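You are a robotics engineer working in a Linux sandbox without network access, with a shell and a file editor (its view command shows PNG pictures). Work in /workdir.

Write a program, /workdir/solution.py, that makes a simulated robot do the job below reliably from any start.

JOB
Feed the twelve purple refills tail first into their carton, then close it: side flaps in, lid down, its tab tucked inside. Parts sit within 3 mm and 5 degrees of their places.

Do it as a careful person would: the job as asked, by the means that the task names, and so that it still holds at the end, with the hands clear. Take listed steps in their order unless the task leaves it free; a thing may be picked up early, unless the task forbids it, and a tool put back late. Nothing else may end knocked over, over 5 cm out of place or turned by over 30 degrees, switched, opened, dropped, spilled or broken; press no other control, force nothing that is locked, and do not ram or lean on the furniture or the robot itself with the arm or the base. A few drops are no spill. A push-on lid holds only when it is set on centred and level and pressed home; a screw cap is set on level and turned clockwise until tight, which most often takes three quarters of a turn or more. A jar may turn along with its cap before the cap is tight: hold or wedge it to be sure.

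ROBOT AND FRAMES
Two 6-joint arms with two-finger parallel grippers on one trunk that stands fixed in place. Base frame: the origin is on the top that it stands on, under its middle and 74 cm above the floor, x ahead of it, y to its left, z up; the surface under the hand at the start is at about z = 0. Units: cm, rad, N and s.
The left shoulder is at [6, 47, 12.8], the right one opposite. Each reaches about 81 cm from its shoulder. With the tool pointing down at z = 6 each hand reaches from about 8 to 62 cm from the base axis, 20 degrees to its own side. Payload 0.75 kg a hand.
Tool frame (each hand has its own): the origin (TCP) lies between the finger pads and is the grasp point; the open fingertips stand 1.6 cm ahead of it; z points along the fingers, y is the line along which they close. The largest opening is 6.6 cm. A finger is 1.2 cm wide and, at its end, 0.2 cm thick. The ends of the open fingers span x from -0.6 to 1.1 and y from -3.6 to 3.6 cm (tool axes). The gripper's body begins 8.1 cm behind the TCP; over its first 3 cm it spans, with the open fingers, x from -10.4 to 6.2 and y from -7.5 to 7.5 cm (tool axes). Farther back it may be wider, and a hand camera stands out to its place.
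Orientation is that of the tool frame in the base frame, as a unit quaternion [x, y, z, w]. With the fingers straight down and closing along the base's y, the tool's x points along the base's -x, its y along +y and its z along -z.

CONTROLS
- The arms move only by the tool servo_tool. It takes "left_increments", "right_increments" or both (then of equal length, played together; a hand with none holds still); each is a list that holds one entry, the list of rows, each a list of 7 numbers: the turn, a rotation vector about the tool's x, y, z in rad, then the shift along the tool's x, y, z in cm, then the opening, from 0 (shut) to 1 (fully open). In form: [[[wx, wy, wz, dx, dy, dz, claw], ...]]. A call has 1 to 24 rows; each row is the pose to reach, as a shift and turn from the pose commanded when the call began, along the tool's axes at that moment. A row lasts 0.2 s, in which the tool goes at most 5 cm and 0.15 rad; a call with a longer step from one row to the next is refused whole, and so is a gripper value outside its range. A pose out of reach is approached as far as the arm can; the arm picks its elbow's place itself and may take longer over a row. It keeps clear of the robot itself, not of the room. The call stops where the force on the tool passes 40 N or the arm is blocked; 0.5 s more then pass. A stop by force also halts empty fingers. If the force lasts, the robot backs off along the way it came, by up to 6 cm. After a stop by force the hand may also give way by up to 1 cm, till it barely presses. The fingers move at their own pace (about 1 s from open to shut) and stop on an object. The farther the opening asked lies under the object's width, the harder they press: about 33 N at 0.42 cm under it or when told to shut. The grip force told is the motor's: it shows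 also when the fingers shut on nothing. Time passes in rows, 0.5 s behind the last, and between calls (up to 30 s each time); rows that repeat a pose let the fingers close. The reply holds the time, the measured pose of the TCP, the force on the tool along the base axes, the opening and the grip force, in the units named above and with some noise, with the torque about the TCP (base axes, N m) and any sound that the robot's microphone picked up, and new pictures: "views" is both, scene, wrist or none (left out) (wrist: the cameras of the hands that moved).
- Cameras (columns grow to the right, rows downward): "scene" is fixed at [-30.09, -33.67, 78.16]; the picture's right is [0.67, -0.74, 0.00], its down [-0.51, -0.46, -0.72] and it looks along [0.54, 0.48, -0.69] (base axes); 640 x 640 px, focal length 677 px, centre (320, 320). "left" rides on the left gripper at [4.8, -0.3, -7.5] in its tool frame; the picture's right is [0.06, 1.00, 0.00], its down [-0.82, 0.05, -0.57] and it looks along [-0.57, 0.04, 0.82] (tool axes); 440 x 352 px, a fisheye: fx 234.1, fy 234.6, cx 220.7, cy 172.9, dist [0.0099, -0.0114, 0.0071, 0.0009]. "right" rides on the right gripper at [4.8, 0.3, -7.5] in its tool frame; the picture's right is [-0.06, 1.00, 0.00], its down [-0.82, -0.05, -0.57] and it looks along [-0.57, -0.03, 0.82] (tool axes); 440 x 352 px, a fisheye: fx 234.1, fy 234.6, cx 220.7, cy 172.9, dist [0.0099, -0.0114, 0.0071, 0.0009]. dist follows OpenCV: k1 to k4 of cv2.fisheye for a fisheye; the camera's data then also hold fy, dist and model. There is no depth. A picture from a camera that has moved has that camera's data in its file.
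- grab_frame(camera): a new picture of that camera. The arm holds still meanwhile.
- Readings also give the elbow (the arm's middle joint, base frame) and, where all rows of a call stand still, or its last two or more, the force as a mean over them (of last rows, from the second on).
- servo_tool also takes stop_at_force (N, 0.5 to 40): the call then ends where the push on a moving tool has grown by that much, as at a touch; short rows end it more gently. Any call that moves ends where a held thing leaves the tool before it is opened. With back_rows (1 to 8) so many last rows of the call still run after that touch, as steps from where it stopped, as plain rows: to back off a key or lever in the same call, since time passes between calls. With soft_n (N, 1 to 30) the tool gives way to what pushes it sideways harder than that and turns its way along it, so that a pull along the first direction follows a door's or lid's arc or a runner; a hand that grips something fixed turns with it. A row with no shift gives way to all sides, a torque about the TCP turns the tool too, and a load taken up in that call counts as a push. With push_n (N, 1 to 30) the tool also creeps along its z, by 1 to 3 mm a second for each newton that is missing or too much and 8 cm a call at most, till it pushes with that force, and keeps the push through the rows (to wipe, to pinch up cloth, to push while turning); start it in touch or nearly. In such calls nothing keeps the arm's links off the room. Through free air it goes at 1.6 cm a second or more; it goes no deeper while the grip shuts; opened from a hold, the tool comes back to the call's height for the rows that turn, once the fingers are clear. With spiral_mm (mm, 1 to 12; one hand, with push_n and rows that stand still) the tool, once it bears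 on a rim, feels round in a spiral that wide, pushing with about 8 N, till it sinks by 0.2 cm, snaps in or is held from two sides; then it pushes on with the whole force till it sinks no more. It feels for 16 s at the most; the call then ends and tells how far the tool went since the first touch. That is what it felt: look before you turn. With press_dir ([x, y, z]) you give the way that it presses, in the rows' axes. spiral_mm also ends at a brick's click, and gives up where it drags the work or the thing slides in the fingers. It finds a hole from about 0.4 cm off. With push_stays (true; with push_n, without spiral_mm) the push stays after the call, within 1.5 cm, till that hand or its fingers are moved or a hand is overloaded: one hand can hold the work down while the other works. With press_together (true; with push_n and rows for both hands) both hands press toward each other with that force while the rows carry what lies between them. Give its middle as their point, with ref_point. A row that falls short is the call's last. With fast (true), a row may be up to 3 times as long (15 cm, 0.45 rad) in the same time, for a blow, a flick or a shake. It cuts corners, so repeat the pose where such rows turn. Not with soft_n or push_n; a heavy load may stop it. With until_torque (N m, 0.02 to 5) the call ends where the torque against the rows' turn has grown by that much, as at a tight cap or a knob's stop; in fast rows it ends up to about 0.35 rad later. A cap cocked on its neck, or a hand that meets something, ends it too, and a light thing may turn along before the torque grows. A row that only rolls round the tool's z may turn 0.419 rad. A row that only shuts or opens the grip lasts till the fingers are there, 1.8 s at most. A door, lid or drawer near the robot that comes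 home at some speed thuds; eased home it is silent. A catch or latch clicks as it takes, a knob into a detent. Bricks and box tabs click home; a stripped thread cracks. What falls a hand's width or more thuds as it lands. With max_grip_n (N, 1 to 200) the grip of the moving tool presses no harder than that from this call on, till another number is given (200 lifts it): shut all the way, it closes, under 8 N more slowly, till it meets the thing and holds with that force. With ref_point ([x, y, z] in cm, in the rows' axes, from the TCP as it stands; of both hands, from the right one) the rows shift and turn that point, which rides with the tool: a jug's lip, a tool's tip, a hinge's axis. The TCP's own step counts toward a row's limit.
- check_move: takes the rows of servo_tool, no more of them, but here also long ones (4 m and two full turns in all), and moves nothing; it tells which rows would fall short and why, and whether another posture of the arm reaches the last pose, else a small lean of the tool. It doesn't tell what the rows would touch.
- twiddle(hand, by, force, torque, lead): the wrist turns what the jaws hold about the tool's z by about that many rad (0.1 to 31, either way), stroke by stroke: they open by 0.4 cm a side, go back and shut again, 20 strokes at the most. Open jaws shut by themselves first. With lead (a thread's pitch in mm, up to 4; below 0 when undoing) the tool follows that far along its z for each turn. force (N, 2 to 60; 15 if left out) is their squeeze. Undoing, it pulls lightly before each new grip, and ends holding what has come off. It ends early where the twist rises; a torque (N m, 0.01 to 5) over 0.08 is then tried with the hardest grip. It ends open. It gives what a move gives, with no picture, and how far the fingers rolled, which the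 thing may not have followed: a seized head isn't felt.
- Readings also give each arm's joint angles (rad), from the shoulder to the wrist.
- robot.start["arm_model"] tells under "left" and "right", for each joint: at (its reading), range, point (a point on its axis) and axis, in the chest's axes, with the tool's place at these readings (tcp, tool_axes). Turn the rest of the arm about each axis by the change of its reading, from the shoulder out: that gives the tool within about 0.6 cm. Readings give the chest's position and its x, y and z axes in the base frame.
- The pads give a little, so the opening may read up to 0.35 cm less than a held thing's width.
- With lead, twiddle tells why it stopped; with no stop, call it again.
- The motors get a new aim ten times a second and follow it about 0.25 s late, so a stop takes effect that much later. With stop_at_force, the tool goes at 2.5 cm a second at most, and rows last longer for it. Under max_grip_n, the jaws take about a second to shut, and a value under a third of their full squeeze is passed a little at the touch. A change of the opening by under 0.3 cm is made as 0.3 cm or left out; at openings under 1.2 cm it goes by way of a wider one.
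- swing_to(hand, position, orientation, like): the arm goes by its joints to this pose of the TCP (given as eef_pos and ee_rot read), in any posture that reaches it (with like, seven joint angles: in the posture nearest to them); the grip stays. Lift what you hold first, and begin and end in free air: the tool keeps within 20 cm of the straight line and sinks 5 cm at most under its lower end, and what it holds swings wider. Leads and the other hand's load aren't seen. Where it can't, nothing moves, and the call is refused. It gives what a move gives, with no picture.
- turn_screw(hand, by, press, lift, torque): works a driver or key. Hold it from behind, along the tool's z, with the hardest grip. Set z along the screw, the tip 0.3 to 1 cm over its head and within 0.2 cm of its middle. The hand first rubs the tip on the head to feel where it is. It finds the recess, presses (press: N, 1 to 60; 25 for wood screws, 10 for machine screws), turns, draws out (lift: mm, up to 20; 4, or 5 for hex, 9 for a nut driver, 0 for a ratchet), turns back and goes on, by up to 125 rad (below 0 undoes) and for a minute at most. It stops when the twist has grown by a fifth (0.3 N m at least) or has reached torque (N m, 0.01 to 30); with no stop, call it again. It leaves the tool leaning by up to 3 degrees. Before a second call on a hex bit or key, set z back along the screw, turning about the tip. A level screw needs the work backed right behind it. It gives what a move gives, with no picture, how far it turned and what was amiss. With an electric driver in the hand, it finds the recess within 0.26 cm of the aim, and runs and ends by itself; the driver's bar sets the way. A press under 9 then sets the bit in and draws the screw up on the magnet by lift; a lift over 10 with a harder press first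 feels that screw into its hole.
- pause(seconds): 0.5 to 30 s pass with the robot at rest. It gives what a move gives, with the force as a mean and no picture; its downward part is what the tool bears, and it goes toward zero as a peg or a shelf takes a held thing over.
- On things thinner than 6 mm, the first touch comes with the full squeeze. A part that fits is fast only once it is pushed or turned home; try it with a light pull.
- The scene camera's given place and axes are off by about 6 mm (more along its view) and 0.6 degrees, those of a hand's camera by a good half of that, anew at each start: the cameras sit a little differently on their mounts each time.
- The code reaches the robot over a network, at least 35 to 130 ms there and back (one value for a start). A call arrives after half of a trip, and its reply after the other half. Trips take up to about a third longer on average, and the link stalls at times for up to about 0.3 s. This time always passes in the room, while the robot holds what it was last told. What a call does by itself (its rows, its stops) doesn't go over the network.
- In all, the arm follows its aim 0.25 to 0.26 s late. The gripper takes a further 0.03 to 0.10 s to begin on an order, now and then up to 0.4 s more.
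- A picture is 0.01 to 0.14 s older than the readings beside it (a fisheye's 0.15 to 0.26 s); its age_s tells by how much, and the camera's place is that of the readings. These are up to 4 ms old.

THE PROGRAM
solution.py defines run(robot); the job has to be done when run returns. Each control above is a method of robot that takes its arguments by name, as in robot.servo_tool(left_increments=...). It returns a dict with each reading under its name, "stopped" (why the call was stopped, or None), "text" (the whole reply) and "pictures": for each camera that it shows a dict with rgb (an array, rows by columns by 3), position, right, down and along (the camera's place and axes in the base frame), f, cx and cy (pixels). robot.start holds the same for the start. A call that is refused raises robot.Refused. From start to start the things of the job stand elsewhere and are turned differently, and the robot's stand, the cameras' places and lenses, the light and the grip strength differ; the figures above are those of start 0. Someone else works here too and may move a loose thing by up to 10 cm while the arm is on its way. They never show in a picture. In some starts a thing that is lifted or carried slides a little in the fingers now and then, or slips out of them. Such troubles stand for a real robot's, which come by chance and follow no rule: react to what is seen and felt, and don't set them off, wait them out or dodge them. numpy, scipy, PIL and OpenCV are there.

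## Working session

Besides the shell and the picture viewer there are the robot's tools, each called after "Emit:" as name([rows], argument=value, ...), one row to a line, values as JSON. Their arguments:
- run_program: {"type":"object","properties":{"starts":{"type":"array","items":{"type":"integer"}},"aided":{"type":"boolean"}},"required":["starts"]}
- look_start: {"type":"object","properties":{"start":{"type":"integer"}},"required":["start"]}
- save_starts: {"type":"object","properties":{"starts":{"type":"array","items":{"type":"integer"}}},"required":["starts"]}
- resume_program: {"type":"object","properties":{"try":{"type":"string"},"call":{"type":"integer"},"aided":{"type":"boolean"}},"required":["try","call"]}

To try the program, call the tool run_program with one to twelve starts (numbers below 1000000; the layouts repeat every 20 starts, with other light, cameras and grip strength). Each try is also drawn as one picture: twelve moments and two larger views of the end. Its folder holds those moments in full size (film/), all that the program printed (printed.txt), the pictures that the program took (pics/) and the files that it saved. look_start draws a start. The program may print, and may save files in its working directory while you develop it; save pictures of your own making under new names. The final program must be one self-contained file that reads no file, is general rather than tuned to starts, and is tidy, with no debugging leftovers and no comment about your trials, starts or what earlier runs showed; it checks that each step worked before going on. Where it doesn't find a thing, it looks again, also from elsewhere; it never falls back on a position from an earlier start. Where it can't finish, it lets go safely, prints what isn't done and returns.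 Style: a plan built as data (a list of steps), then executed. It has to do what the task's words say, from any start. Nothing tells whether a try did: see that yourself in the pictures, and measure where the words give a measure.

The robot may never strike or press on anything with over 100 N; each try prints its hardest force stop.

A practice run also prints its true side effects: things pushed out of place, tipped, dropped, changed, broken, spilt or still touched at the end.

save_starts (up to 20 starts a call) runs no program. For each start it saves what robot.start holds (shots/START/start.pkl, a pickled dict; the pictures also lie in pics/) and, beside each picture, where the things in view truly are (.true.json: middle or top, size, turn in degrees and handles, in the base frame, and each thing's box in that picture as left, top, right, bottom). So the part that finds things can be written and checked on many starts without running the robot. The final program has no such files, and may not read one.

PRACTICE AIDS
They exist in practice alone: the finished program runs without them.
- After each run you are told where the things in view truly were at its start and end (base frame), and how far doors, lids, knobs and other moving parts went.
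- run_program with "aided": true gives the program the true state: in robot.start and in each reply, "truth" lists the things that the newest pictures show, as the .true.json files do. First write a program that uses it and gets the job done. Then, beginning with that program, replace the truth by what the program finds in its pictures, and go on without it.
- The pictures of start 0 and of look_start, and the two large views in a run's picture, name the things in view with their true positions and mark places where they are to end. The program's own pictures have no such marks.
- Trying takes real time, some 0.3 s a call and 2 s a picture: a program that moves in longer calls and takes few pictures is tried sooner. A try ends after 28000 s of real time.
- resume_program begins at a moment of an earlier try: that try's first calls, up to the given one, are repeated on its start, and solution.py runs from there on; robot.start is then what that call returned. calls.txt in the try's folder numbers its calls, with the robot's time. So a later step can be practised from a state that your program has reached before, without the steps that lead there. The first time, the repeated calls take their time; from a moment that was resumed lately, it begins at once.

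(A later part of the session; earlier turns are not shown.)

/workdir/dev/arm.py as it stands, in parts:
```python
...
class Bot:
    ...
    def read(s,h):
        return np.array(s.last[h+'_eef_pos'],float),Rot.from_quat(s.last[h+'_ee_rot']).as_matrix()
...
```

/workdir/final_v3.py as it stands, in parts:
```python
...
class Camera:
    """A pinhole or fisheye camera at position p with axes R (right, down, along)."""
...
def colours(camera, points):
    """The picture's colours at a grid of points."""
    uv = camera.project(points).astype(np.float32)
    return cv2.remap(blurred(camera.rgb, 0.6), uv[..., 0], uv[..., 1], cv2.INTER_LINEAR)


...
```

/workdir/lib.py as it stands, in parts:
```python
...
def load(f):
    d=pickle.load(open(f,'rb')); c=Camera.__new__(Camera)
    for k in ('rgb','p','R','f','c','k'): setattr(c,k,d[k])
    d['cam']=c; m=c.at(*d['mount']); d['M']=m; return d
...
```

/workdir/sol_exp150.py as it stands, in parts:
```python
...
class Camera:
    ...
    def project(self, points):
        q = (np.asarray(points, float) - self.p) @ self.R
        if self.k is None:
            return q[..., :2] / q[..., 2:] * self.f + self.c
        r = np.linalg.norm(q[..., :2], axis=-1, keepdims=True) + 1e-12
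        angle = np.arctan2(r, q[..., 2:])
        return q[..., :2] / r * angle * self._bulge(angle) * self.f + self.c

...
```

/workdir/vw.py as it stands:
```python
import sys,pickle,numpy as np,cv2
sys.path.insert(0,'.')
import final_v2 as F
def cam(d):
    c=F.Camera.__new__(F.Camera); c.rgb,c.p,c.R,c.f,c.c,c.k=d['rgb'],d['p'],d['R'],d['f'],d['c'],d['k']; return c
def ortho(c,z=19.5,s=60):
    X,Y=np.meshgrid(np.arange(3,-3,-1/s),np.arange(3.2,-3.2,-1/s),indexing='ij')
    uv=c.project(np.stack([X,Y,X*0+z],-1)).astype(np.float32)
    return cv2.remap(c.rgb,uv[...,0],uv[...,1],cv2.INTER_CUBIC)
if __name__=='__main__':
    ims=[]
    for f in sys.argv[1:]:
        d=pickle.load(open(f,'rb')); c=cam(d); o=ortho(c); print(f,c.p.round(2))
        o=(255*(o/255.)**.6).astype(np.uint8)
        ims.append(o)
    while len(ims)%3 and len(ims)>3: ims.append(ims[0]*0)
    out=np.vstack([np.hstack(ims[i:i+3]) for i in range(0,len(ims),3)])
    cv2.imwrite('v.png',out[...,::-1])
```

Emit:
run_program(starts=[1,4,7,10,13,16,18,19], aided=true)

```text
start 1: the program ran to its end; ended at 129 s after 108 calls; force stops 2, the hardest at 47 N; side effects: none; picture: runs/152_start1/film.png
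truly, at the start (base frame, cm): purple ink refill middle [14.8, 14.0, 10.3], turned -180.0 degrees; purple ink refill middle [22.8, 14.0, 10.3], turned -180.0 degrees; purple ink refill middle [14.8, 18.5, 10.3], turned -180.0 degrees; purple ink refill middle [22.8, 18.5, 10.3], turned -180.0 degrees; purple ink refill middle [14.8, 23.0, 10.3], turned -180.0 degrees; purple ink refill middle [22.8, 23.0, 10.3], turned -180.0 degrees; purple ink refill middle [14.8, -13.0, 10.3], turned -180.0 degrees; purple ink refill middle [22.8, -13.0, 10.3], turned -180.0 degrees; purple ink refill middle [14.8, -17.5, 10.3], turned -180.0 degrees; purple ink refill middle [22.8, -17.5, 10.3], turned -180.0 degrees; purple ink refill middle [14.8, -22.0, 10.3], turned -180.0 degrees; purple ink refill middle [22.8, -22.0, 10.3], turned -180.0 degrees; purple ink carton tuck tab middle [23.4, 0.5, 24.1], turned to 12.0 degrees (shut 100.0, open 0.0); purple ink carton lid middle [22.0, 0.5, 21.7], turned to 122.0 degrees (shut 0.0, open 150.0); purple ink carton left flap middle [18.9, 3.6, 21.1], turned to 112.0 degrees (shut 0.0, open 140.0); purple ink carton right flap middle [19.0, -2.7, 21.0], turned to 118.0 degrees (shut 0.0, open 140.0)
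truly, at the end (base frame, cm): purple ink refill middle [16.0, 13.0, 10.3], turned 179.0 degrees; purple ink refill middle [24.1, 12.8, 10.3], turned 179.0 degrees; purple ink refill middle [16.2, 17.5, 10.3], turned 179.0 degrees; purple ink refill middle [24.0, 17.3, 10.3], turned -1.0 degrees; purple ink refill middle [16.3, 22.0, 10.3], turned 179.0 degrees; purple ink refill middle [24.6, 21.8, 10.3], turned 179.0 degrees; purple ink refill middle [15.4, -14.1, 10.3], turned 179.0 degrees; purple ink refill middle [23.4, -14.3, 10.3], turned 179.0 degrees; purple ink refill middle [15.2, -18.6, 10.3], turned 179.0 degrees; purple ink refill middle [23.3, -18.8, 10.3], turned 179.0 degrees; purple ink refill middle [15.1, -23.1, 10.3], turned 179.0 degrees; purple ink refill middle [23.1, -23.3, 10.3], turned 179.0 degrees; purple ink carton right flap middle [19.8, -2.6, 20.9], turned to 47.5 degrees (shut 0.0, open 140.0); purple ink carton tuck tab middle [23.7, -0.7, 24.3], turned to 46.3 degrees (shut 100.0, open 0.0); purple ink carton lid middle [22.8, -0.7, 21.8], turned to 118.2 degrees (shut 0.0, open 150.0); purple ink carton left flap middle [19.9, 2.5, 21.1], turned to 112.0 degrees (shut 0.0, open 140.0)
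truly, parts that move: purple ink carton tuck tab turns from 100 (shut) to 0 (open) degrees: 12 at the start, 12 to 90.5 on the way, 46.3 at the end; purple ink carton lid turns from 0 (shut) to 150 (open) degrees: 122 at the start, 118.2 to 123.6 on the way, 118.2 at the end; purple ink carton left flap turns from 0 (shut) to 140 (open) degrees: 112 at the start, 112 to 112 on the way, 112 at the end; purple ink carton right flap turns from 0 (shut) to 140 (open) degrees: 118 at the start, 10.1 to 118 on the way, 47.5 at the end
[87] STOP fold in the left flap stopped in row 2 (left hand): the force on the tool passed its limit a
fold in the left flap: stopped in row 2 (left hand): the force on the tool passed its limit at 47 N (the readings are from after the stop); the commanded pose is now the measured one
fold in the left flap: the board has moved
[102] STOP fold in the left flap stopped in row 3 (left hand): the force on the tool passed its limit a
fold in the left flap: stopped in row 3 (left hand): the force on the tool passed its limit at 42 N (the readings are from after the stop); the commanded pose is now the measured one
Not done: fold in the left flap; bring the lid down; tuck in the tab; clear the hands
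lef112 lid118 rig25 tuc47

start 4: the program ran to its end; ended at 132 s after 111 calls; force stops 2, the hardest at 45 N; side effects: none; picture: runs/152_start4/film.png
truly, at the start (base frame, cm): purple ink refill middle [14.8, 14.0, 10.3], turned 180.0 degrees; purple ink refill middle [22.8, 14.0, 10.3], turned 180.0 degrees; purple ink refill middle [14.8, 18.5, 10.3], turned 180.0 degrees; purple ink refill middle [22.8, 18.5, 10.3], turned 180.0 degrees; purple ink refill middle [14.8, 23.0, 10.3], turned 180.0 degrees; purple ink refill middle [22.8, 23.0, 10.3], turned 180.0 degrees; purple ink refill middle [14.8, -13.0, 10.3], turned 180.0 degrees; purple ink refill middle [22.8, -13.0, 10.3], turned 180.0 degrees; purple ink refill middle [14.8, -17.5, 10.3], turned 180.0 degrees; purple ink refill middle [22.8, -17.5, 10.3], turned 180.0 degrees; purple ink refill middle [14.8, -22.0, 10.3], turned 180.0 degrees; purple ink refill middle [22.8, -22.0, 10.3], turned 180.0 degrees; purple ink carton tuck tab middle [23.4, 0.5, 24.1], turned to 12.0 degrees (shut 100.0, open 0.0); purple ink carton left flap middle [19.0, 3.6, 21.1], turned to 112.0 degrees (shut 0.0, open 140.0); purple ink carton lid middle [22.0, 0.5, 21.7], turned to 122.0 degrees (shut 0.0, open 150.0); purple ink carton right flap middle [19.0, -2.7, 21.0], turned to 118.0 degrees (shut 0.0, open 140.0)
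truly, at the end (base frame, cm): purple ink refill middle [16.2, 13.2, 10.3], turned 179.0 degrees; purple ink refill middle [24.0, 13.0, 10.3], turned 178.0 degrees; purple ink refill middle [16.3, 17.7, 10.3], turned 179.0 degrees; purple ink refill middle [24.1, 17.5, 10.3], turned 178.0 degrees; purple ink refill middle [16.5, 22.2, 10.3], turned 179.0 degrees; purple ink refill middle [24.5, 22.0, 10.3], turned 179.0 degrees; purple ink refill middle [15.6, -13.9, 10.3], turned 178.0 degrees; purple ink refill middle [23.3, -14.1, 10.3], turned 178.0 degrees; purple ink refill middle [15.5, -18.4, 10.3], turned 179.0 degrees; purple ink refill middle [23.2, -18.6, 10.3], turned 178.0 degrees; purple ink refill middle [15.1, -22.9, 10.3], turned 178.0 degrees; purple ink refill middle [23.4, -23.1, 10.3], turned 179.0 degrees; purple ink carton right flap middle [19.8, -2.4, 20.9], turned to 45.2 degrees (shut 0.0, open 140.0); purple ink carton tuck tab middle [23.6, -0.5, 24.3], turned to 53.0 degrees (shut 100.0, open 0.0); purple ink carton lid middle [22.9, -0.5, 21.7], turned to 118.8 degrees (shut 0.0, open 150.0); purple ink carton left flap middle [19.9, 2.6, 21.1], turned to 112.0 degrees (shut 0.0, open 140.0)
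truly, parts that move: purple ink carton tuck tab turns from 100 (shut) to 0 (open) degrees: 12 at the start, 12 to 100 on the way, 53 at the end; purple ink carton left flap turns from 0 (shut) to 140 (open) degrees: 112 at the start, 112 to 112 on the way, 112 at the end; purple ink carton lid turns from 0 (shut) to 150 (open) degrees: 122 at the start, 118.8 to 124.8 on the way, 118.8 at the end; purple ink carton right flap turns from 0 (shut) to 140 (open) degrees: 118 at the start, 7 to 118 on the way, 45.2 at the end
[90] STOP fold in the left flap stopped in row 3 (left hand): the force on the tool passed its limit a
fold in the left flap: stopped in row 3 (left hand): the force on the tool passed its limit at 45 N (the readings are from after the stop); the commanded pose is now the measured one
fold in the left flap: the board has moved
[105] STOP fold in the left flap stopped in row 2 (left hand): the force on the tool passed its limit a
fold in the left flap: stopped in row 2 (left hand): the force on the tool passed its limit at 40 N (the readings are from after the stop); the commanded pose is now the measured one
Not done: fold in the left flap; bring the lid down; tuck in the tab; clear the hands
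lef112 lid119 rig20 tuc54

start 7: the program ran to its end; ended at 132 s after 107 calls; force stops 2, the hardest at 44 N; side effects: none; picture: runs/152_start7/film.png
truly, at the start (base frame, cm): purple ink refill middle [14.8, 9.0, 10.3], turned 180.0 degrees; purple ink refill middle [22.8, 9.0, 10.3], turned 180.0 degrees; purple ink refill middle [14.8, 13.5, 10.3], turned 180.0 degrees; purple ink refill middle [22.8, 13.5, 10.3], turned 180.0 degrees; purple ink refill middle [14.8, 18.0, 10.3], turned 180.0 degrees; purple ink refill middle [22.8, 18.0, 10.3], turned 180.0 degrees; purple ink refill middle [14.8, -18.0, 10.3], turned 180.0 degrees; purple ink refill middle [22.8, -18.0, 10.3], turned 180.0 degrees; purple ink refill middle [14.8, -22.5, 10.3], turned 180.0 degrees; purple ink refill middle [22.8, -22.5, 10.3], turned 180.0 degrees; purple ink refill middle [14.8, -27.0, 10.3], turned 180.0 degrees; purple ink refill middle [22.8, -27.0, 10.3], turned 180.0 degrees; purple ink carton tuck tab middle [23.4, -4.5, 24.1], turned to 12.0 degrees (shut 100.0, open 0.0); purple ink carton lid middle [22.0, -4.5, 21.7], turned to 122.0 degrees (shut 0.0, open 150.0); purple ink carton left flap middle [19.0, -1.4, 21.1], turned to 112.0 degrees (shut 0.0, open 140.0); purple ink refill carton middle [18.8, -4.5, 10.7], turned -90.0 degrees
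truly, at the end (base frame, cm): purple ink refill middle [15.2, 8.7, 10.3], turned -180.0 degrees; purple ink refill middle [23.2, 8.6, 10.3], turned -180.0 degrees; purple ink refill middle [15.2, 13.2, 10.3], turned -180.0 degrees; purple ink refill middle [23.2, 13.1, 10.3], turned -180.0 degrees; purple ink refill middle [15.2, 17.7, 10.3], turned -180.0 degrees; purple ink refill middle [23.5, 17.7, 10.3], turned 180.0 degrees; purple ink refill middle [15.0, -18.4, 10.3], turned -180.0 degrees; purple ink refill middle [23.0, -18.4, 10.3], turned -180.0 degrees; purple ink refill middle [14.9, -22.9, 10.3], turned -180.0 degrees; purple ink refill middle [22.9, -22.9, 10.3], turned -180.0 degrees; purple ink refill middle [14.9, -27.4, 10.3], turned -180.0 degrees; purple ink refill middle [22.9, -27.4, 10.3], turned -180.0 degrees; purple ink carton right flap middle [19.2, -6.8, 20.9], turned to 45.1 degrees (shut 0.0, open 140.0); purple ink carton tuck tab middle [23.3, -4.8, 24.2], turned to 48.1 degrees (shut 100.0, open 0.0); purple ink carton lid middle [22.3, -4.8, 21.7], turned to 122.1 degrees (shut 0.0, open 150.0); purple ink carton left flap middle [19.3, -1.7, 21.1], turned to 112.0 degrees (shut 0.0, open 140.0)
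truly, parts that move: purple ink carton tuck tab turns from 100 (shut) to 0 (open) degrees: 12 at the start, 12 to 96.2 on the way, 48.1 at the end; purple ink carton lid turns from 0 (shut) to 150 (open) degrees: 122 at the start, 122 to 124.3 on the way, 122.1 at the end; purple ink carton left flap turns from 0 (shut) to 140 (open) degrees: 112 at the start, 112 to 112 on the way, 112 at the end; purple ink carton right flap turns from 0 (shut) to 140 (open) degrees: 118 at the start, 8 to 118 on the way, 45.1 at the end
[85] STOP fold in the left flap stopped in row 3 (left hand): the force on the tool passed its limit a
fold in the left flap: stopped in row 3 (left hand): the force on the tool passed its limit at 44 N (the readings are from after the stop); the commanded pose is now the measured one
fold in the left flap: the board has moved
[101] STOP fold in the left flap stopped in row 2 (left hand): the force on the tool passed its limit a
fold in the left flap: stopped in row 2 (left hand): the force on the tool passed its limit at 43 N (the readings are from after the stop); the commanded pose is now the measured one
Not done: fold in the left flap; bring the lid down; tuck in the tab; clear the hands
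lef112 lid122 rig22 tuc49

start 10: the program ran to its end; ended at 130 s after 106 calls; force stops 2, the hardest at 45 N; side effects: none; picture: runs/152_start10/film.png
truly, at the start (base frame, cm): purple ink refill middle [14.8, 14.0, 10.3], turned 180.0 degrees; purple ink refill middle [22.8, 14.0, 10.3], turned 180.0 degrees; purple ink refill middle [14.8, 18.5, 10.3], turned 180.0 degrees; purple ink refill middle [22.8, 18.5, 10.3], turned 180.0 degrees; purple ink refill middle [14.8, 23.0, 10.3], turned 180.0 degrees; purple ink refill middle [22.8, 23.0, 10.3], turned 180.0 degrees; purple ink refill middle [14.8, -13.0, 10.3], turned 180.0 degrees; purple ink refill middle [22.8, -13.0, 10.3], turned 180.0 degrees; purple ink refill middle [14.8, -17.5, 10.3], turned 180.0 degrees; purple ink refill middle [22.8, -17.5, 10.3], turned 180.0 degrees; purple ink refill middle [14.8, -22.0, 10.3], turned 180.0 degrees; purple ink refill middle [22.8, -22.0, 10.3], turned 180.0 degrees; purple ink carton tuck tab middle [23.4, 0.5, 24.1], turned to 12.0 degrees (shut 100.0, open 0.0); purple ink carton right flap middle [19.0, -2.7, 21.0], turned to 118.0 degrees (shut 0.0, open 140.0); purple ink carton lid middle [22.0, 0.5, 21.7], turned to 122.0 degrees (shut 0.0, open 150.0); purple ink carton left flap middle [19.0, 3.6, 21.1], turned to 112.0 degrees (shut 0.0, open 140.0)
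truly, at the end (base frame, cm): purple ink refill middle [15.9, 13.5, 10.3], turned 179.0 degrees; purple ink refill middle [24.0, 13.4, 10.3], turned 179.0 degrees; purple ink refill middle [16.1, 18.0, 10.3], turned 179.0 degrees; purple ink refill middle [23.7, 17.9, 10.3], turned 180.0 degrees; purple ink refill middle [16.1, 22.5, 10.3], turned 179.0 degrees; purple ink refill middle [24.1, 22.4, 10.3], turned 179.0 degrees; purple ink refill middle [15.2, -13.6, 10.3], turned 179.0 degrees; purple ink refill middle [23.2, -13.7, 10.3], turned 179.0 degrees; purple ink refill middle [15.1, -18.1, 10.3], turned 179.0 degrees; purple ink refill middle [23.1, -18.2, 10.3], turned 179.0 degrees; purple ink refill middle [15.0, -22.6, 10.3], turned 179.0 degrees; purple ink refill middle [23.0, -22.7, 10.3], turned 179.0 degrees; purple ink carton tuck tab middle [23.3, -0.1, 24.4], turned to 39.1 degrees (shut 100.0, open 0.0); purple ink carton right flap middle [19.5, -2.0, 20.9], turned to 46.1 degrees (shut 0.0, open 140.0); purple ink carton lid middle [22.5, -0.1, 21.8], turned to 116.9 degrees (shut 0.0, open 150.0); purple ink carton left flap middle [19.6, 3.0, 21.1], turned to 112.0 degrees (shut 0.0, open 140.0)
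truly, parts that move: purple ink carton tuck tab turns from 100 (shut) to 0 (open) degrees: 12 at the start, 12 to 79.3 on the way, 39.1 at the end; purple ink carton right flap turns from 0 (shut) to 140 (open) degrees: 118 at the start, 9.1 to 118 on the way, 46.1 at the end; purple ink carton lid turns from 0 (shut) to 150 (open) degrees: 122 at the start, 116.9 to 122.1 on the way, 116.9 at the end; purple ink carton left flap turns from 0 (shut) to 140 (open) degrees: 112 at the start, 112 to 112 on the way, 112 at the end
[85] STOP fold in the left flap stopped in row 2 (left hand): the force on the tool passed its limit a
fold in the left flap: stopped in row 2 (left hand): the force on the tool passed its limit at 45 N (the readings are from after the stop); the commanded pose is now the measured one
fold in the left flap: the board has moved
[100] STOP fold in the left flap stopped in row 3 (left hand): the force on the tool passed its limit a
fold in the left flap: stopped in row 3 (left hand): the force on the tool passed its limit at 43 N (the readings are from after the stop); the commanded pose is now the measured one
Not done: fold in the left flap; bring the lid down; tuck in the tab; clear the hands
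lef112 lid117 rig22 tuc39

start 13: the program ran to its end; ended at 128 s after 110 calls; force stops 2, the hardest at 41 N; side effects: none; picture: runs/152_start13/film.png
truly, at the start (base frame, cm): purple ink refill middle [14.8, 9.0, 10.3], turned -180.0 degrees; purple ink refill middle [22.8, 9.0, 10.3], turned -180.0 degrees; purple ink refill middle [14.8, 13.5, 10.3], turned -180.0 degrees; purple ink refill middle [22.8, 13.5, 10.3], turned -180.0 degrees; purple ink refill middle [14.8, 18.0, 10.3], turned -180.0 degrees; purple ink refill middle [22.8, 18.0, 10.3], turned -180.0 degrees; purple ink refill middle [14.8, -18.0, 10.3], turned -180.0 degrees; purple ink refill middle [22.8, -18.0, 10.3], turned -180.0 degrees; purple ink refill middle [14.8, -22.5, 10.3], turned -180.0 degrees; purple ink refill middle [22.8, -22.5, 10.3], turned -180.0 degrees; purple ink refill middle [14.8, -27.0, 10.3], turned -180.0 degrees; purple ink refill middle [22.8, -27.0, 10.3], turned -180.0 degrees; purple ink carton tuck tab middle [23.4, -4.5, 24.1], turned to 12.0 degrees (shut 100.0, open 0.0); purple ink carton left flap middle [19.0, -1.4, 21.1], turned to 112.0 degrees (shut 0.0, open 140.0); purple ink carton lid middle [22.1, -4.5, 21.7], turned to 122.0 degrees (shut 0.0, open 150.0); purple ink carton right flap middle [19.0, -7.7, 21.0], turned to 118.0 degrees (shut 0.0, open 140.0)
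truly, at the end (base frame, cm): purple ink refill middle [15.4, 8.6, 10.3], turned 180.0 degrees; purple ink refill middle [23.4, 8.5, 10.3], turned 179.0 degrees; purple ink refill middle [15.5, 13.1, 10.3], turned 180.0 degrees; purple ink refill middle [23.3, 13.0, 10.3], turned 180.0 degrees; purple ink refill middle [15.5, 17.6, 10.3], turned 180.0 degrees; purple ink refill middle [23.6, 17.6, 10.3], turned 179.0 degrees; purple ink refill middle [15.0, -18.4, 10.3], turned 179.0 degrees; purple ink refill middle [23.0, -18.5, 10.3], turned 180.0 degrees; purple ink refill middle [14.9, -22.9, 10.3], turned 179.0 degrees; purple ink refill middle [23.0, -23.0, 10.3], turned 180.0 degrees; purple ink refill middle [14.9, -27.5, 10.3], turned 179.0 degrees; purple ink refill middle [22.9, -27.5, 10.3], turned 180.0 degrees; purple ink carton right flap middle [19.3, -7.0, 20.9], turned to 47.5 degrees (shut 0.0, open 140.0); purple ink carton tuck tab middle [23.2, -5.0, 24.2], turned to 46.5 degrees (shut 100.0, open 0.0); purple ink carton lid middle [22.3, -5.0, 21.7], turned to 120.1 degrees (shut 0.0, open 150.0); purple ink carton left flap middle [19.3, -1.9, 21.1], turned to 112.0 degrees (shut 0.0, open 140.0)
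truly, parts that move: purple ink carton tuck tab turns from 100 (shut) to 0 (open) degrees: 12 at the start, 12 to 96 on the way, 46.5 at the end; purple ink carton left flap turns from 0 (shut) to 140 (open) degrees: 112 at the start, 112 to 112 on the way, 112 at the end; purple ink carton lid turns from 0 (shut) to 150 (open) degrees: 122 at the start, 120.1 to 122.1 on the way, 120.1 at the end; purple ink carton right flap turns from 0 (shut) to 140 (open) degrees: 118 at the start, 14.2 to 118 on the way, 47.5 at the end
[88] STOP fold in the left flap stopped in row 2 (left hand): the force on the tool passed its limit a
fold in the left flap: stopped in row 2 (left hand): the force on the tool passed its limit at 41 N (the readings are from after the stop); the commanded pose is now the measured one
fold in the left flap: the board has moved
[104] STOP fold in the left flap stopped in row 2 (left hand): the force on the tool passed its limit a
fold in the left flap: stopped in row 2 (left hand): the force on the tool passed its limit at 40 N (the readings are from after the stop); the commanded pose is now the measured one
Not done: fold in the left flap; bring the lid down; tuck in the tab; clear the hands
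lef112 lid120 rig22 tuc47

start 16: the program ran to its end; ended at 136 s after 109 calls; force stops 2, the hardest at 41 N; side effects: none; picture: runs/152_start16/film.png
truly, at the start (base frame, cm): purple ink refill middle [14.8, 19.0, 10.3], turned 180.0 degrees; purple ink refill middle [22.8, 19.0, 10.3], turned 180.0 degrees; purple ink refill middle [14.8, 23.5, 10.3], turned 180.0 degrees; purple ink refill middle [22.8, 23.5, 10.3], turned 180.0 degrees; purple ink refill middle [14.8, 28.0, 10.3], turned 180.0 degrees; purple ink refill middle [22.8, 28.0, 10.3], turned 180.0 degrees; purple ink refill middle [14.8, -8.0, 10.3], turned 180.0 degrees; purple ink refill middle [22.8, -8.0, 10.3], turned 180.0 degrees; purple ink refill middle [14.8, -12.5, 10.3], turned 180.0 degrees; purple ink refill middle [22.8, -12.5, 10.3], turned 180.0 degrees; purple ink refill middle [14.8, -17.0, 10.3], turned 180.0 degrees; purple ink refill middle [22.8, -17.0, 10.3], turned 180.0 degrees; purple ink carton tuck tab middle [23.4, 5.5, 24.1], turned to 12.0 degrees (shut 100.0, open 0.0); purple ink carton left flap middle [19.0, 8.6, 21.1], turned to 112.0 degrees (shut 0.0, open 140.0); purple ink carton lid middle [22.0, 5.5, 21.7], turned to 122.0 degrees (shut 0.0, open 150.0); purple ink carton right flap middle [19.0, 2.3, 21.0], turned to 118.0 degrees (shut 0.0, open 140.0)
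truly, at the end (base frame, cm): purple ink refill middle [16.6, 18.1, 10.3], turned 178.0 degrees; purple ink refill middle [24.6, 17.8, 10.3], turned 178.0 degrees; purple ink refill middle [16.8, 22.6, 10.3], turned 178.0 degrees; purple ink refill middle [24.4, 22.4, 10.3], turned 178.0 degrees; purple ink refill middle [16.6, 27.1, 10.3], turned 178.0 degrees; purple ink refill middle [24.9, 26.8, 10.3], turned 178.0 degrees; purple ink refill middle [15.7, -9.0, 10.3], turned 178.0 degrees; purple ink refill middle [23.7, -9.3, 10.3], turned 178.0 degrees; purple ink refill middle [15.6, -13.5, 10.3], turned 178.0 degrees; purple ink refill middle [23.6, -13.8, 10.3], turned 178.0 degrees; purple ink refill middle [15.5, -18.0, 10.3], turned 178.0 degrees; purple ink refill middle [23.2, -18.3, 10.3], turned 178.0 degrees; purple ink carton right flap middle [20.0, 2.5, 20.9], turned to 43.3 degrees (shut 0.0, open 140.0); purple ink carton tuck tab middle [24.1, 4.3, 24.1], turned to 48.9 degrees (shut 100.0, open 0.0); purple ink carton lid middle [23.2, 4.4, 21.7], turned to 122.8 degrees (shut 0.0, open 150.0); purple ink carton left flap middle [20.1, 7.5, 21.1], turned to 112.0 degrees (shut 0.0, open 140.0)
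truly, parts that move: purple ink carton tuck tab turns from 100 (shut) to 0 (open) degrees: 12 at the start, 12 to 100 on the way, 48.9 at the end; purple ink carton left flap turns from 0 (shut) to 140 (open) degrees: 112 at the start, 112 to 112 on the way, 112 at the end; purple ink carton lid turns from 0 (shut) to 150 (open) degrees: 122 at the start, 122 to 123.9 on the way, 122.8 at the end; purple ink carton right flap turns from 0 (shut) to 140 (open) degrees: 118 at the start, 7.5 to 118 on the way, 43.3 at the end
[89] STOP fold in the left flap stopped in row 2 (left hand): the force on the tool passed its limit a
fold in the left flap: stopped in row 2 (left hand): the force on the tool passed its limit at 40 N (the readings are from after the stop); the commanded pose is now the measured one
fold in the left flap: the board has moved
[103] STOP fold in the left flap stopped in row 2 (left hand): the force on the tool passed its limit a
fold in the left flap: stopped in row 2 (left hand): the force on the tool passed its limit at 41 N (the readings are from after the stop); the commanded pose is now the measured one
Not done: fold in the left flap; bring the lid down; tuck in the tab; clear the hands
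lef112 lid123 rig19 tuc49

start 18: the program ran to its end; ended at 133 s after 109 calls; force stops 2, the hardest at 45 N; side effects: none; picture: runs/152_start18/film.png
truly, at the start (base frame, cm): purple ink refill middle [14.8, 14.0, 10.3], turned -180.0 degrees; purple ink refill middle [22.8, 14.0, 10.3], turned -180.0 degrees; purple ink refill middle [14.8, 18.5, 10.3], turned -180.0 degrees; purple ink refill middle [22.8, 18.5, 10.3], turned -180.0 degrees; purple ink refill middle [14.8, 23.0, 10.3], turned -180.0 degrees; purple ink refill middle [22.8, 23.0, 10.3], turned -180.0 degrees; purple ink refill middle [14.8, -13.0, 10.3], turned -180.0 degrees; purple ink refill middle [22.8, -13.0, 10.3], turned -180.0 degrees; purple ink refill middle [14.8, -17.5, 10.3], turned -180.0 degrees; purple ink refill middle [22.8, -17.5, 10.3], turned -180.0 degrees; purple ink refill middle [14.8, -22.0, 10.3], turned -180.0 degrees; purple ink refill middle [22.8, -22.0, 10.3], turned -180.0 degrees; purple ink carton tuck tab middle [23.4, 0.5, 24.1], turned to 12.0 degrees (shut 100.0, open 0.0); purple ink carton left flap middle [18.9, 3.6, 21.1], turned to 112.0 degrees (shut 0.0, open 140.0); purple ink carton lid middle [22.0, 0.5, 21.7], turned to 122.0 degrees (shut 0.0, open 150.0); purple ink carton right flap middle [19.0, -2.7, 21.0], turned to 118.0 degrees (shut 0.0, open 140.0)
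truly, at the end (base frame, cm): purple ink refill middle [15.8, 13.4, 10.3], turned 179.0 degrees; purple ink refill middle [23.6, 13.3, 10.3], turned 179.0 degrees; purple ink refill middle [15.9, 18.0, 10.3], turned 179.0 degrees; purple ink refill middle [23.6, 17.9, 10.3], turned 179.0 degrees; purple ink refill middle [16.0, 22.5, 10.3], turned 179.0 degrees; purple ink refill middle [24.0, 22.4, 10.3], turned 179.0 degrees; purple ink refill middle [15.1, -13.6, 10.3], turned 179.0 degrees; purple ink refill middle [23.2, -13.7, 10.3], turned 179.0 degrees; purple ink refill middle [15.0, -18.1, 10.3], turned 179.0 degrees; purple ink refill middle [23.1, -18.2, 10.3], turned 179.0 degrees; purple ink refill middle [14.9, -22.6, 10.3], turned 179.0 degrees; purple ink refill middle [23.0, -22.8, 10.3], turned 179.0 degrees; purple ink carton tuck tab middle [23.1, -0.2, 24.4], turned to 49.0 degrees (shut 100.0, open 0.0); purple ink carton right flap middle [19.4, -2.1, 20.9], turned to 43.0 degrees (shut 0.0, open 140.0); purple ink carton lid middle [22.4, -0.2, 21.8], turned to 115.8 degrees (shut 0.0, open 150.0); purple ink carton left flap middle [19.5, 2.9, 21.1], turned to 112.0 degrees (shut 0.0, open 140.0)
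truly, parts that move: purple ink carton tuck tab turns from 100 (shut) to 0 (open) degrees: 12 at the start, 12 to 99.8 on the way, 49 at the end; purple ink carton left flap turns from 0 (shut) to 140 (open) degrees: 112 at the start, 112 to 112 on the way, 112 at the end; purple ink carton lid turns from 0 (shut) to 150 (open) degrees: 122 at the start, 115.8 to 123.1 on the way, 115.8 at the end; purple ink carton right flap turns from 0 (shut) to 140 (open) degrees: 118 at the start, 4.1 to 118 on the way, 43 at the end
[88] STOP fold in the left flap stopped in row 2 (left hand): the force on the tool passed its limit a
fold in the left flap: stopped in row 2 (left hand): the force on the tool passed its limit at 45 N (the readings are from after the stop); the commanded pose is now the measured one
fold in the left flap: the board has moved
[103] STOP fold in the left flap stopped in row 3 (left hand): the force on the tool passed its limit a
fold in the left flap: stopped in row 3 (left hand): the force on the tool passed its limit at 41 N (the readings are from after the stop); the commanded pose is now the measured one
Not done: fold in the left flap; bring the lid down; tuck in the tab; clear the hands
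lef112 lid116 rig18 tuc50

start 19: the program ran to its end; ended at 125 s after 106 calls; force stops 2, the hardest at 43 N; side effects: none; picture: runs/152_start19/film.png
truly, at the start (base frame, cm): purple ink refill middle [14.8, 14.0, 10.3], turned 180.0 degrees; purple ink refill middle [22.8, 14.0, 10.3], turned 180.0 degrees; purple ink refill middle [14.8, 18.5, 10.3], turned 180.0 degrees; purple ink refill middle [22.8, 18.5, 10.3], turned 180.0 degrees; purple ink refill middle [14.8, 23.0, 10.3], turned 180.0 degrees; purple ink refill middle [22.8, 23.0, 10.3], turned 180.0 degrees; purple ink refill middle [14.8, -13.0, 10.3], turned 180.0 degrees; purple ink refill middle [22.8, -13.0, 10.3], turned 180.0 degrees; purple ink refill middle [14.8, -17.5, 10.3], turned 180.0 degrees; purple ink refill middle [22.8, -17.5, 10.3], turned 180.0 degrees; purple ink refill middle [14.8, -22.0, 10.3], turned 180.0 degrees; purple ink refill middle [22.8, -22.0, 10.3], turned 180.0 degrees; purple ink carton tuck tab middle [23.4, 0.5, 24.1], turned to 12.0 degrees (shut 100.0, open 0.0); purple ink carton left flap middle [19.0, 3.6, 21.1], turned to 112.0 degrees (shut 0.0, open 140.0); purple ink carton right flap middle [19.0, -2.7, 21.0], turned to 118.0 degrees (shut 0.0, open 140.0); purple ink carton lid middle [22.0, 0.5, 21.7], turned to 122.0 degrees (shut 0.0, open 150.0)
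truly, at the end (base frame, cm): purple ink refill middle [16.1, 13.2, 10.3], turned 179.0 degrees; purple ink refill middle [23.8, 13.0, 10.3], turned -1.0 degrees; purple ink refill middle [15.9, 17.6, 10.3], turned -1.0 degrees; purple ink refill middle [23.9, 17.5, 10.3], turned -2.0 degrees; purple ink refill middle [16.1, 22.2, 10.3], turned -3.0 degrees; purple ink refill middle [24.3, 22.0, 10.3], turned 179.0 degrees; purple ink refill middle [15.5, -13.9, 10.3], turned 179.0 degrees; purple ink refill middle [23.3, -14.0, 10.3], turned -1.0 degrees; purple ink refill middle [15.2, -18.4, 10.3], turned -2.0 degrees; purple ink refill middle [23.2, -18.5, 10.3], turned -1.0 degrees; purple ink refill middle [15.0, -22.9, 10.3], turned -2.0 degrees; purple ink refill middle [23.1, -23.0, 10.3], turned -1.0 degrees; purple ink carton right flap middle [19.7, -2.3, 20.8], turned to 41.1 degrees (shut 0.0, open 140.0); purple ink carton tuck tab middle [23.7, -0.5, 24.2], turned to 50.8 degrees (shut 100.0, open 0.0); purple ink carton lid middle [22.8, -0.5, 21.7], turned to 121.7 degrees (shut 0.0, open 150.0); purple ink carton left flap middle [19.8, 2.6, 21.1], turned to 112.0 degrees (shut 0.0, open 140.0)
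truly, parts that move: purple ink carton tuck tab turns from 100 (shut) to 0 (open) degrees: 12 at the start, 12 to 100 on the way, 50.8 at the end; purple ink carton left flap turns from 0 (shut) to 140 (open) degrees: 112 at the start, 112 to 112 on the way, 112 at the end; purple ink carton right flap turns from 0 (shut) to 140 (open) degrees: 118 at the start, 1.6 to 118 on the way, 41.1 at the end; purple ink carton lid turns from 0 (shut) to 150 (open) degrees: 122 at the start, 120.7 to 124.4 on the way, 121.7 at the end
[85] STOP fold in the left flap stopped in row 2 (left hand): the force on the tool passed its limit a
fold in the left flap: stopped in row 2 (left hand): the force on the tool passed its limit at 40 N (the readings are from after the stop); the commanded pose is now the measured one
fold in the left flap: the board has moved
[100] STOP fold in the left flap stopped in row 2 (left hand): the force on the tool passed its limit a
fold in the left flap: stopped in row 2 (left hand): the force on the tool passed its limit at 43 N (the readings are from after the stop); the commanded pose is now the measured one
Not done: fold in the left flap; bring the lid down; tuck in the tab; clear the hands
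lef112 lid122 rig16 tuc51
```

```bash
cd /workdir; cat > t60.py <<'EOF'
import glob,pickle,numpy as np,cv2
from vw import cam
rows=[]
for s in (1,4,7,10,16,19):
    ims=[]
    for tag in ('pre_3','post_3','pre_7','post_7'):
        f=glob.glob(f'runs/152_start{s}/*_{tag}.pkl')[0]; d=pickle.load(open(f,'rb')); c=cam(d)
        X,Y=np.meshgrid(np.arange(1,7,1/40),np.arange(3,-3,-1/28),indexing='xy')
        uv=c.project(np.stack([X,Y,X*0+24.6],-1)).astype(np.float32)
        o=cv2.remap(c.rgb,uv[...,0],uv[...,1],cv2.INTER_CUBIC); ims.append((255*(o/255.)**.7).astype(np.uint8))
    print(s,c.p.round(1),open(f'runs/152_start{s}/ob.txt').read().splitlines()[3])
    rows.append(np.hstack(ims))
cv2.imwrite('v.png',np.vstack(rows)[...,::-1])
EOF
python3 t60.py
```

```text
1 [ 7.6  0.2 37.8] 64 post 7.5 True lef112 lid119 rig118 tuc48
4 [ 8.   0.3 37.7] 66 post 7.5 True lef112 lid120 rig118 tuc55
7 [ 7.7  0.1 37.9] 64 post 7.5 True lef112 lid123 rig118 tuc50
10 [ 7.8  0.6 37.1] 63 post 7.5 True lef112 lid118 rig118 tuc40
16 [ 8.  -0.3 37.5] 66 post 7.5 True lef112 lid124 rig118 tuc51
19 [ 7.6  0.4 37.2] 65 post 7.5 True lef112 lid123 rig118 tuc53
```

View /workdir/v.png

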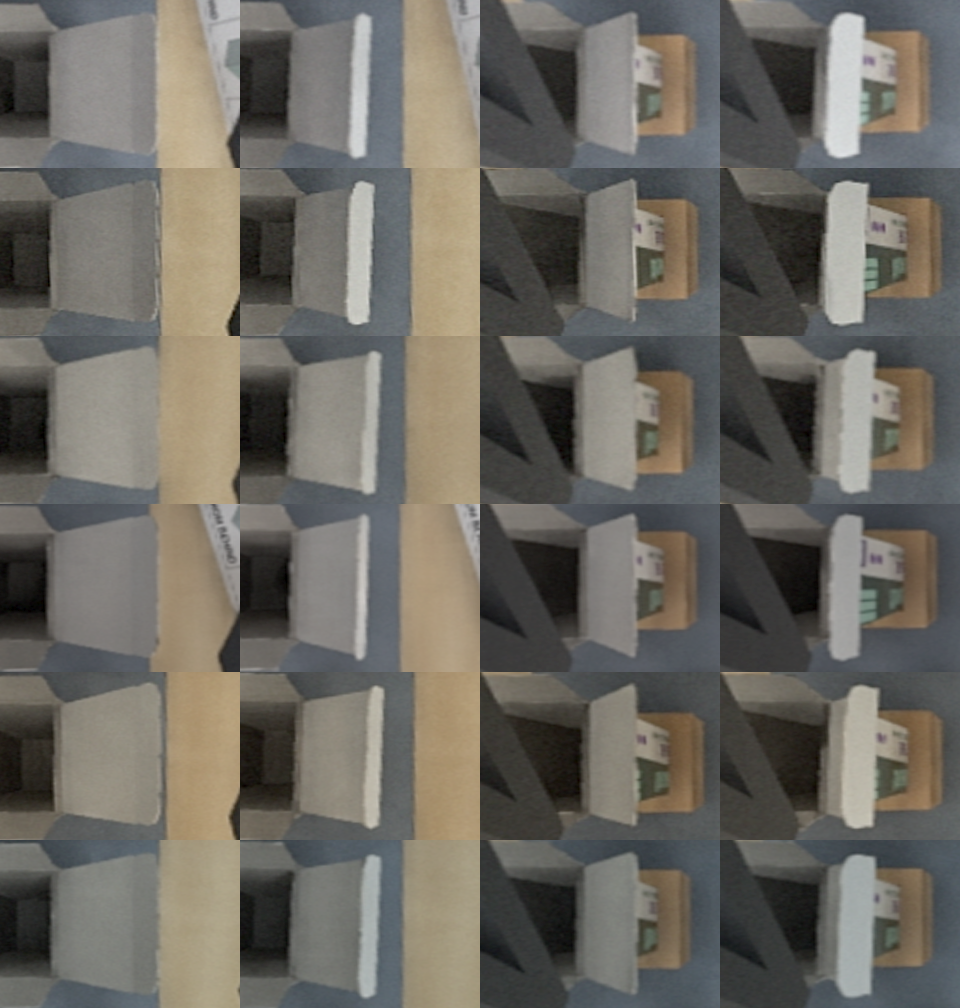

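```bash
cd /workdir; cat > t61.py <<'EOF'
import glob,pickle,numpy as np,cv2
import final_v3 as F
def cam(d):
    c=F.Camera.__new__(F.Camera); c.rgb,c.p,c.R,c.f,c.c,c.k=d['rgb'],d['p'],d['R'],d['f'],d['c'],d['k']; return c
np.set_printoptions(precision=2,suppress=True,linewidth=220)
for s in (1,4,7,10,13,16,18,19):
    out=[]
    for tag in ('pre_3','post_3','pre_7','post_7'):
        f=glob.glob(f'runs/152_start{s}/*_{tag}.pkl')[0]; d=pickle.load(open(f,'rb')); c=cam(d)
        x=np.arange(2.9 if tag[-1]=='3' else 3.55,4.7,0.05)
        P=np.stack(np.broadcast_arrays(x[:,None],np.linspace(-1.9,1.9,30),24.6),-1)
        b=np.median(F.colours(c,P)[...,2],axis=1)
        out.append('%s %.2f'%(tag,(np.minimum(b[5:-2],b[7:])/b[:-7]).max()))
        if s in(7,10): print(tag,b.round().astype(int))
    print(s,*out)
EOF
python3 t61.py; for s in 1 4; do tail -3 runs/152_start$s/locate.txt; done
```

```text
1 pre_3 1.02 post_3 2.07 pre_7 1.32 post_7 2.27
4 pre_3 1.04 post_3 2.20 pre_7 1.79 post_7 2.44
pre_3 [105 107 107 107 108 108 109 110 111 111 111 111 112 113 113 113 113 114 114 113 113 113 113 111 110 111 110 109 107 105 104 104 104 104 104 104]
post_3 [102 103 104 103 104 104 103 102 102 103 103 102 102 102 101 101 101 101 100 100 100 100 102 105 114 128 138 144 145 139 125  98  78  72  71  72]
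pre_7 [ 76  88  97 101 102 102 103 103 104 105 106 108 109 110 111 113 113 114 114 115 116 115 115 116]
post_7 [ 81  91  99 102 103 102 103 105 105 113 127 140 147 149 150 150 150 150 150 150 149 149 147 141]
7 pre_3 1.04 post_3 1.38 pre_7 1.35 post_7 1.42
pre_3 [90 91 92 92 93 93 93 94 94 94 94 94 94 94 94 94 94 95 94 94 93 92 92 92 92 91 91 90 88 87 87 87 87 87 86 85]
post_3 [101 101 101 101 101 101 100 100 100 101 100  99  99  99 100  99  99  97  98 102 116 138 156 160 151 127  94  77  74  76  77  78  78  79  80  80]
pre_7 [54 62 69 80 86 89 90 91 92 94 95 96 97 98 98 98 98 98 98 99 99 99 98 98]
post_7 [ 45  53  58  72  95 116 127 130 130 130 130 130 129 129 128 129 129 126 119 106  88  81  89  85]
10 pre_3 1.03 post_3 1.55 pre_7 1.66 post_7 2.58
13 pre_3 1.02 post_3 2.03 pre_7 4.46 post_7 4.04
16 pre_3 1.03 post_3 1.63 pre_7 2.64 post_7 2.02
18 pre_3 1.04 post_3 1.82 pre_7 1.67 post_7 1.06
19 pre_3 1.02 post_3 1.92 pre_7 1.37 post_7 1.84
[96] l fold in the left flap  [ 0.18 13.97 26.7 ] jump [ 0.08 -0.01 -0.  ] [-0.1 -0.  -0. ]
[98] l fold in the left flap  [ 1.94  6.73 24.04] jump [-0.03 -0.02  0.01] [-0.  -0.   0.1]
[100] l fold in the left flap  [ 2.37  6.06 24.33] jump [-0.08  0.05 -0.03] [0.  0.2 0. ]
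[99] l fold in the left flap  [ 0.07 13.89 26.94] jump [ 0.07 -0.1   0.03] [-0.1 -0.1 -0.2]
[101] l fold in the left flap  [ 2.02  6.9  24.02] jump [-0.06  0.18 -0.  ] [0.1 0.1 0.2]
[103] l fold in the left flap LOST [ 2.6   6.03 24.19] jump [0. 0. 0.] [0. 0. 0.]
```

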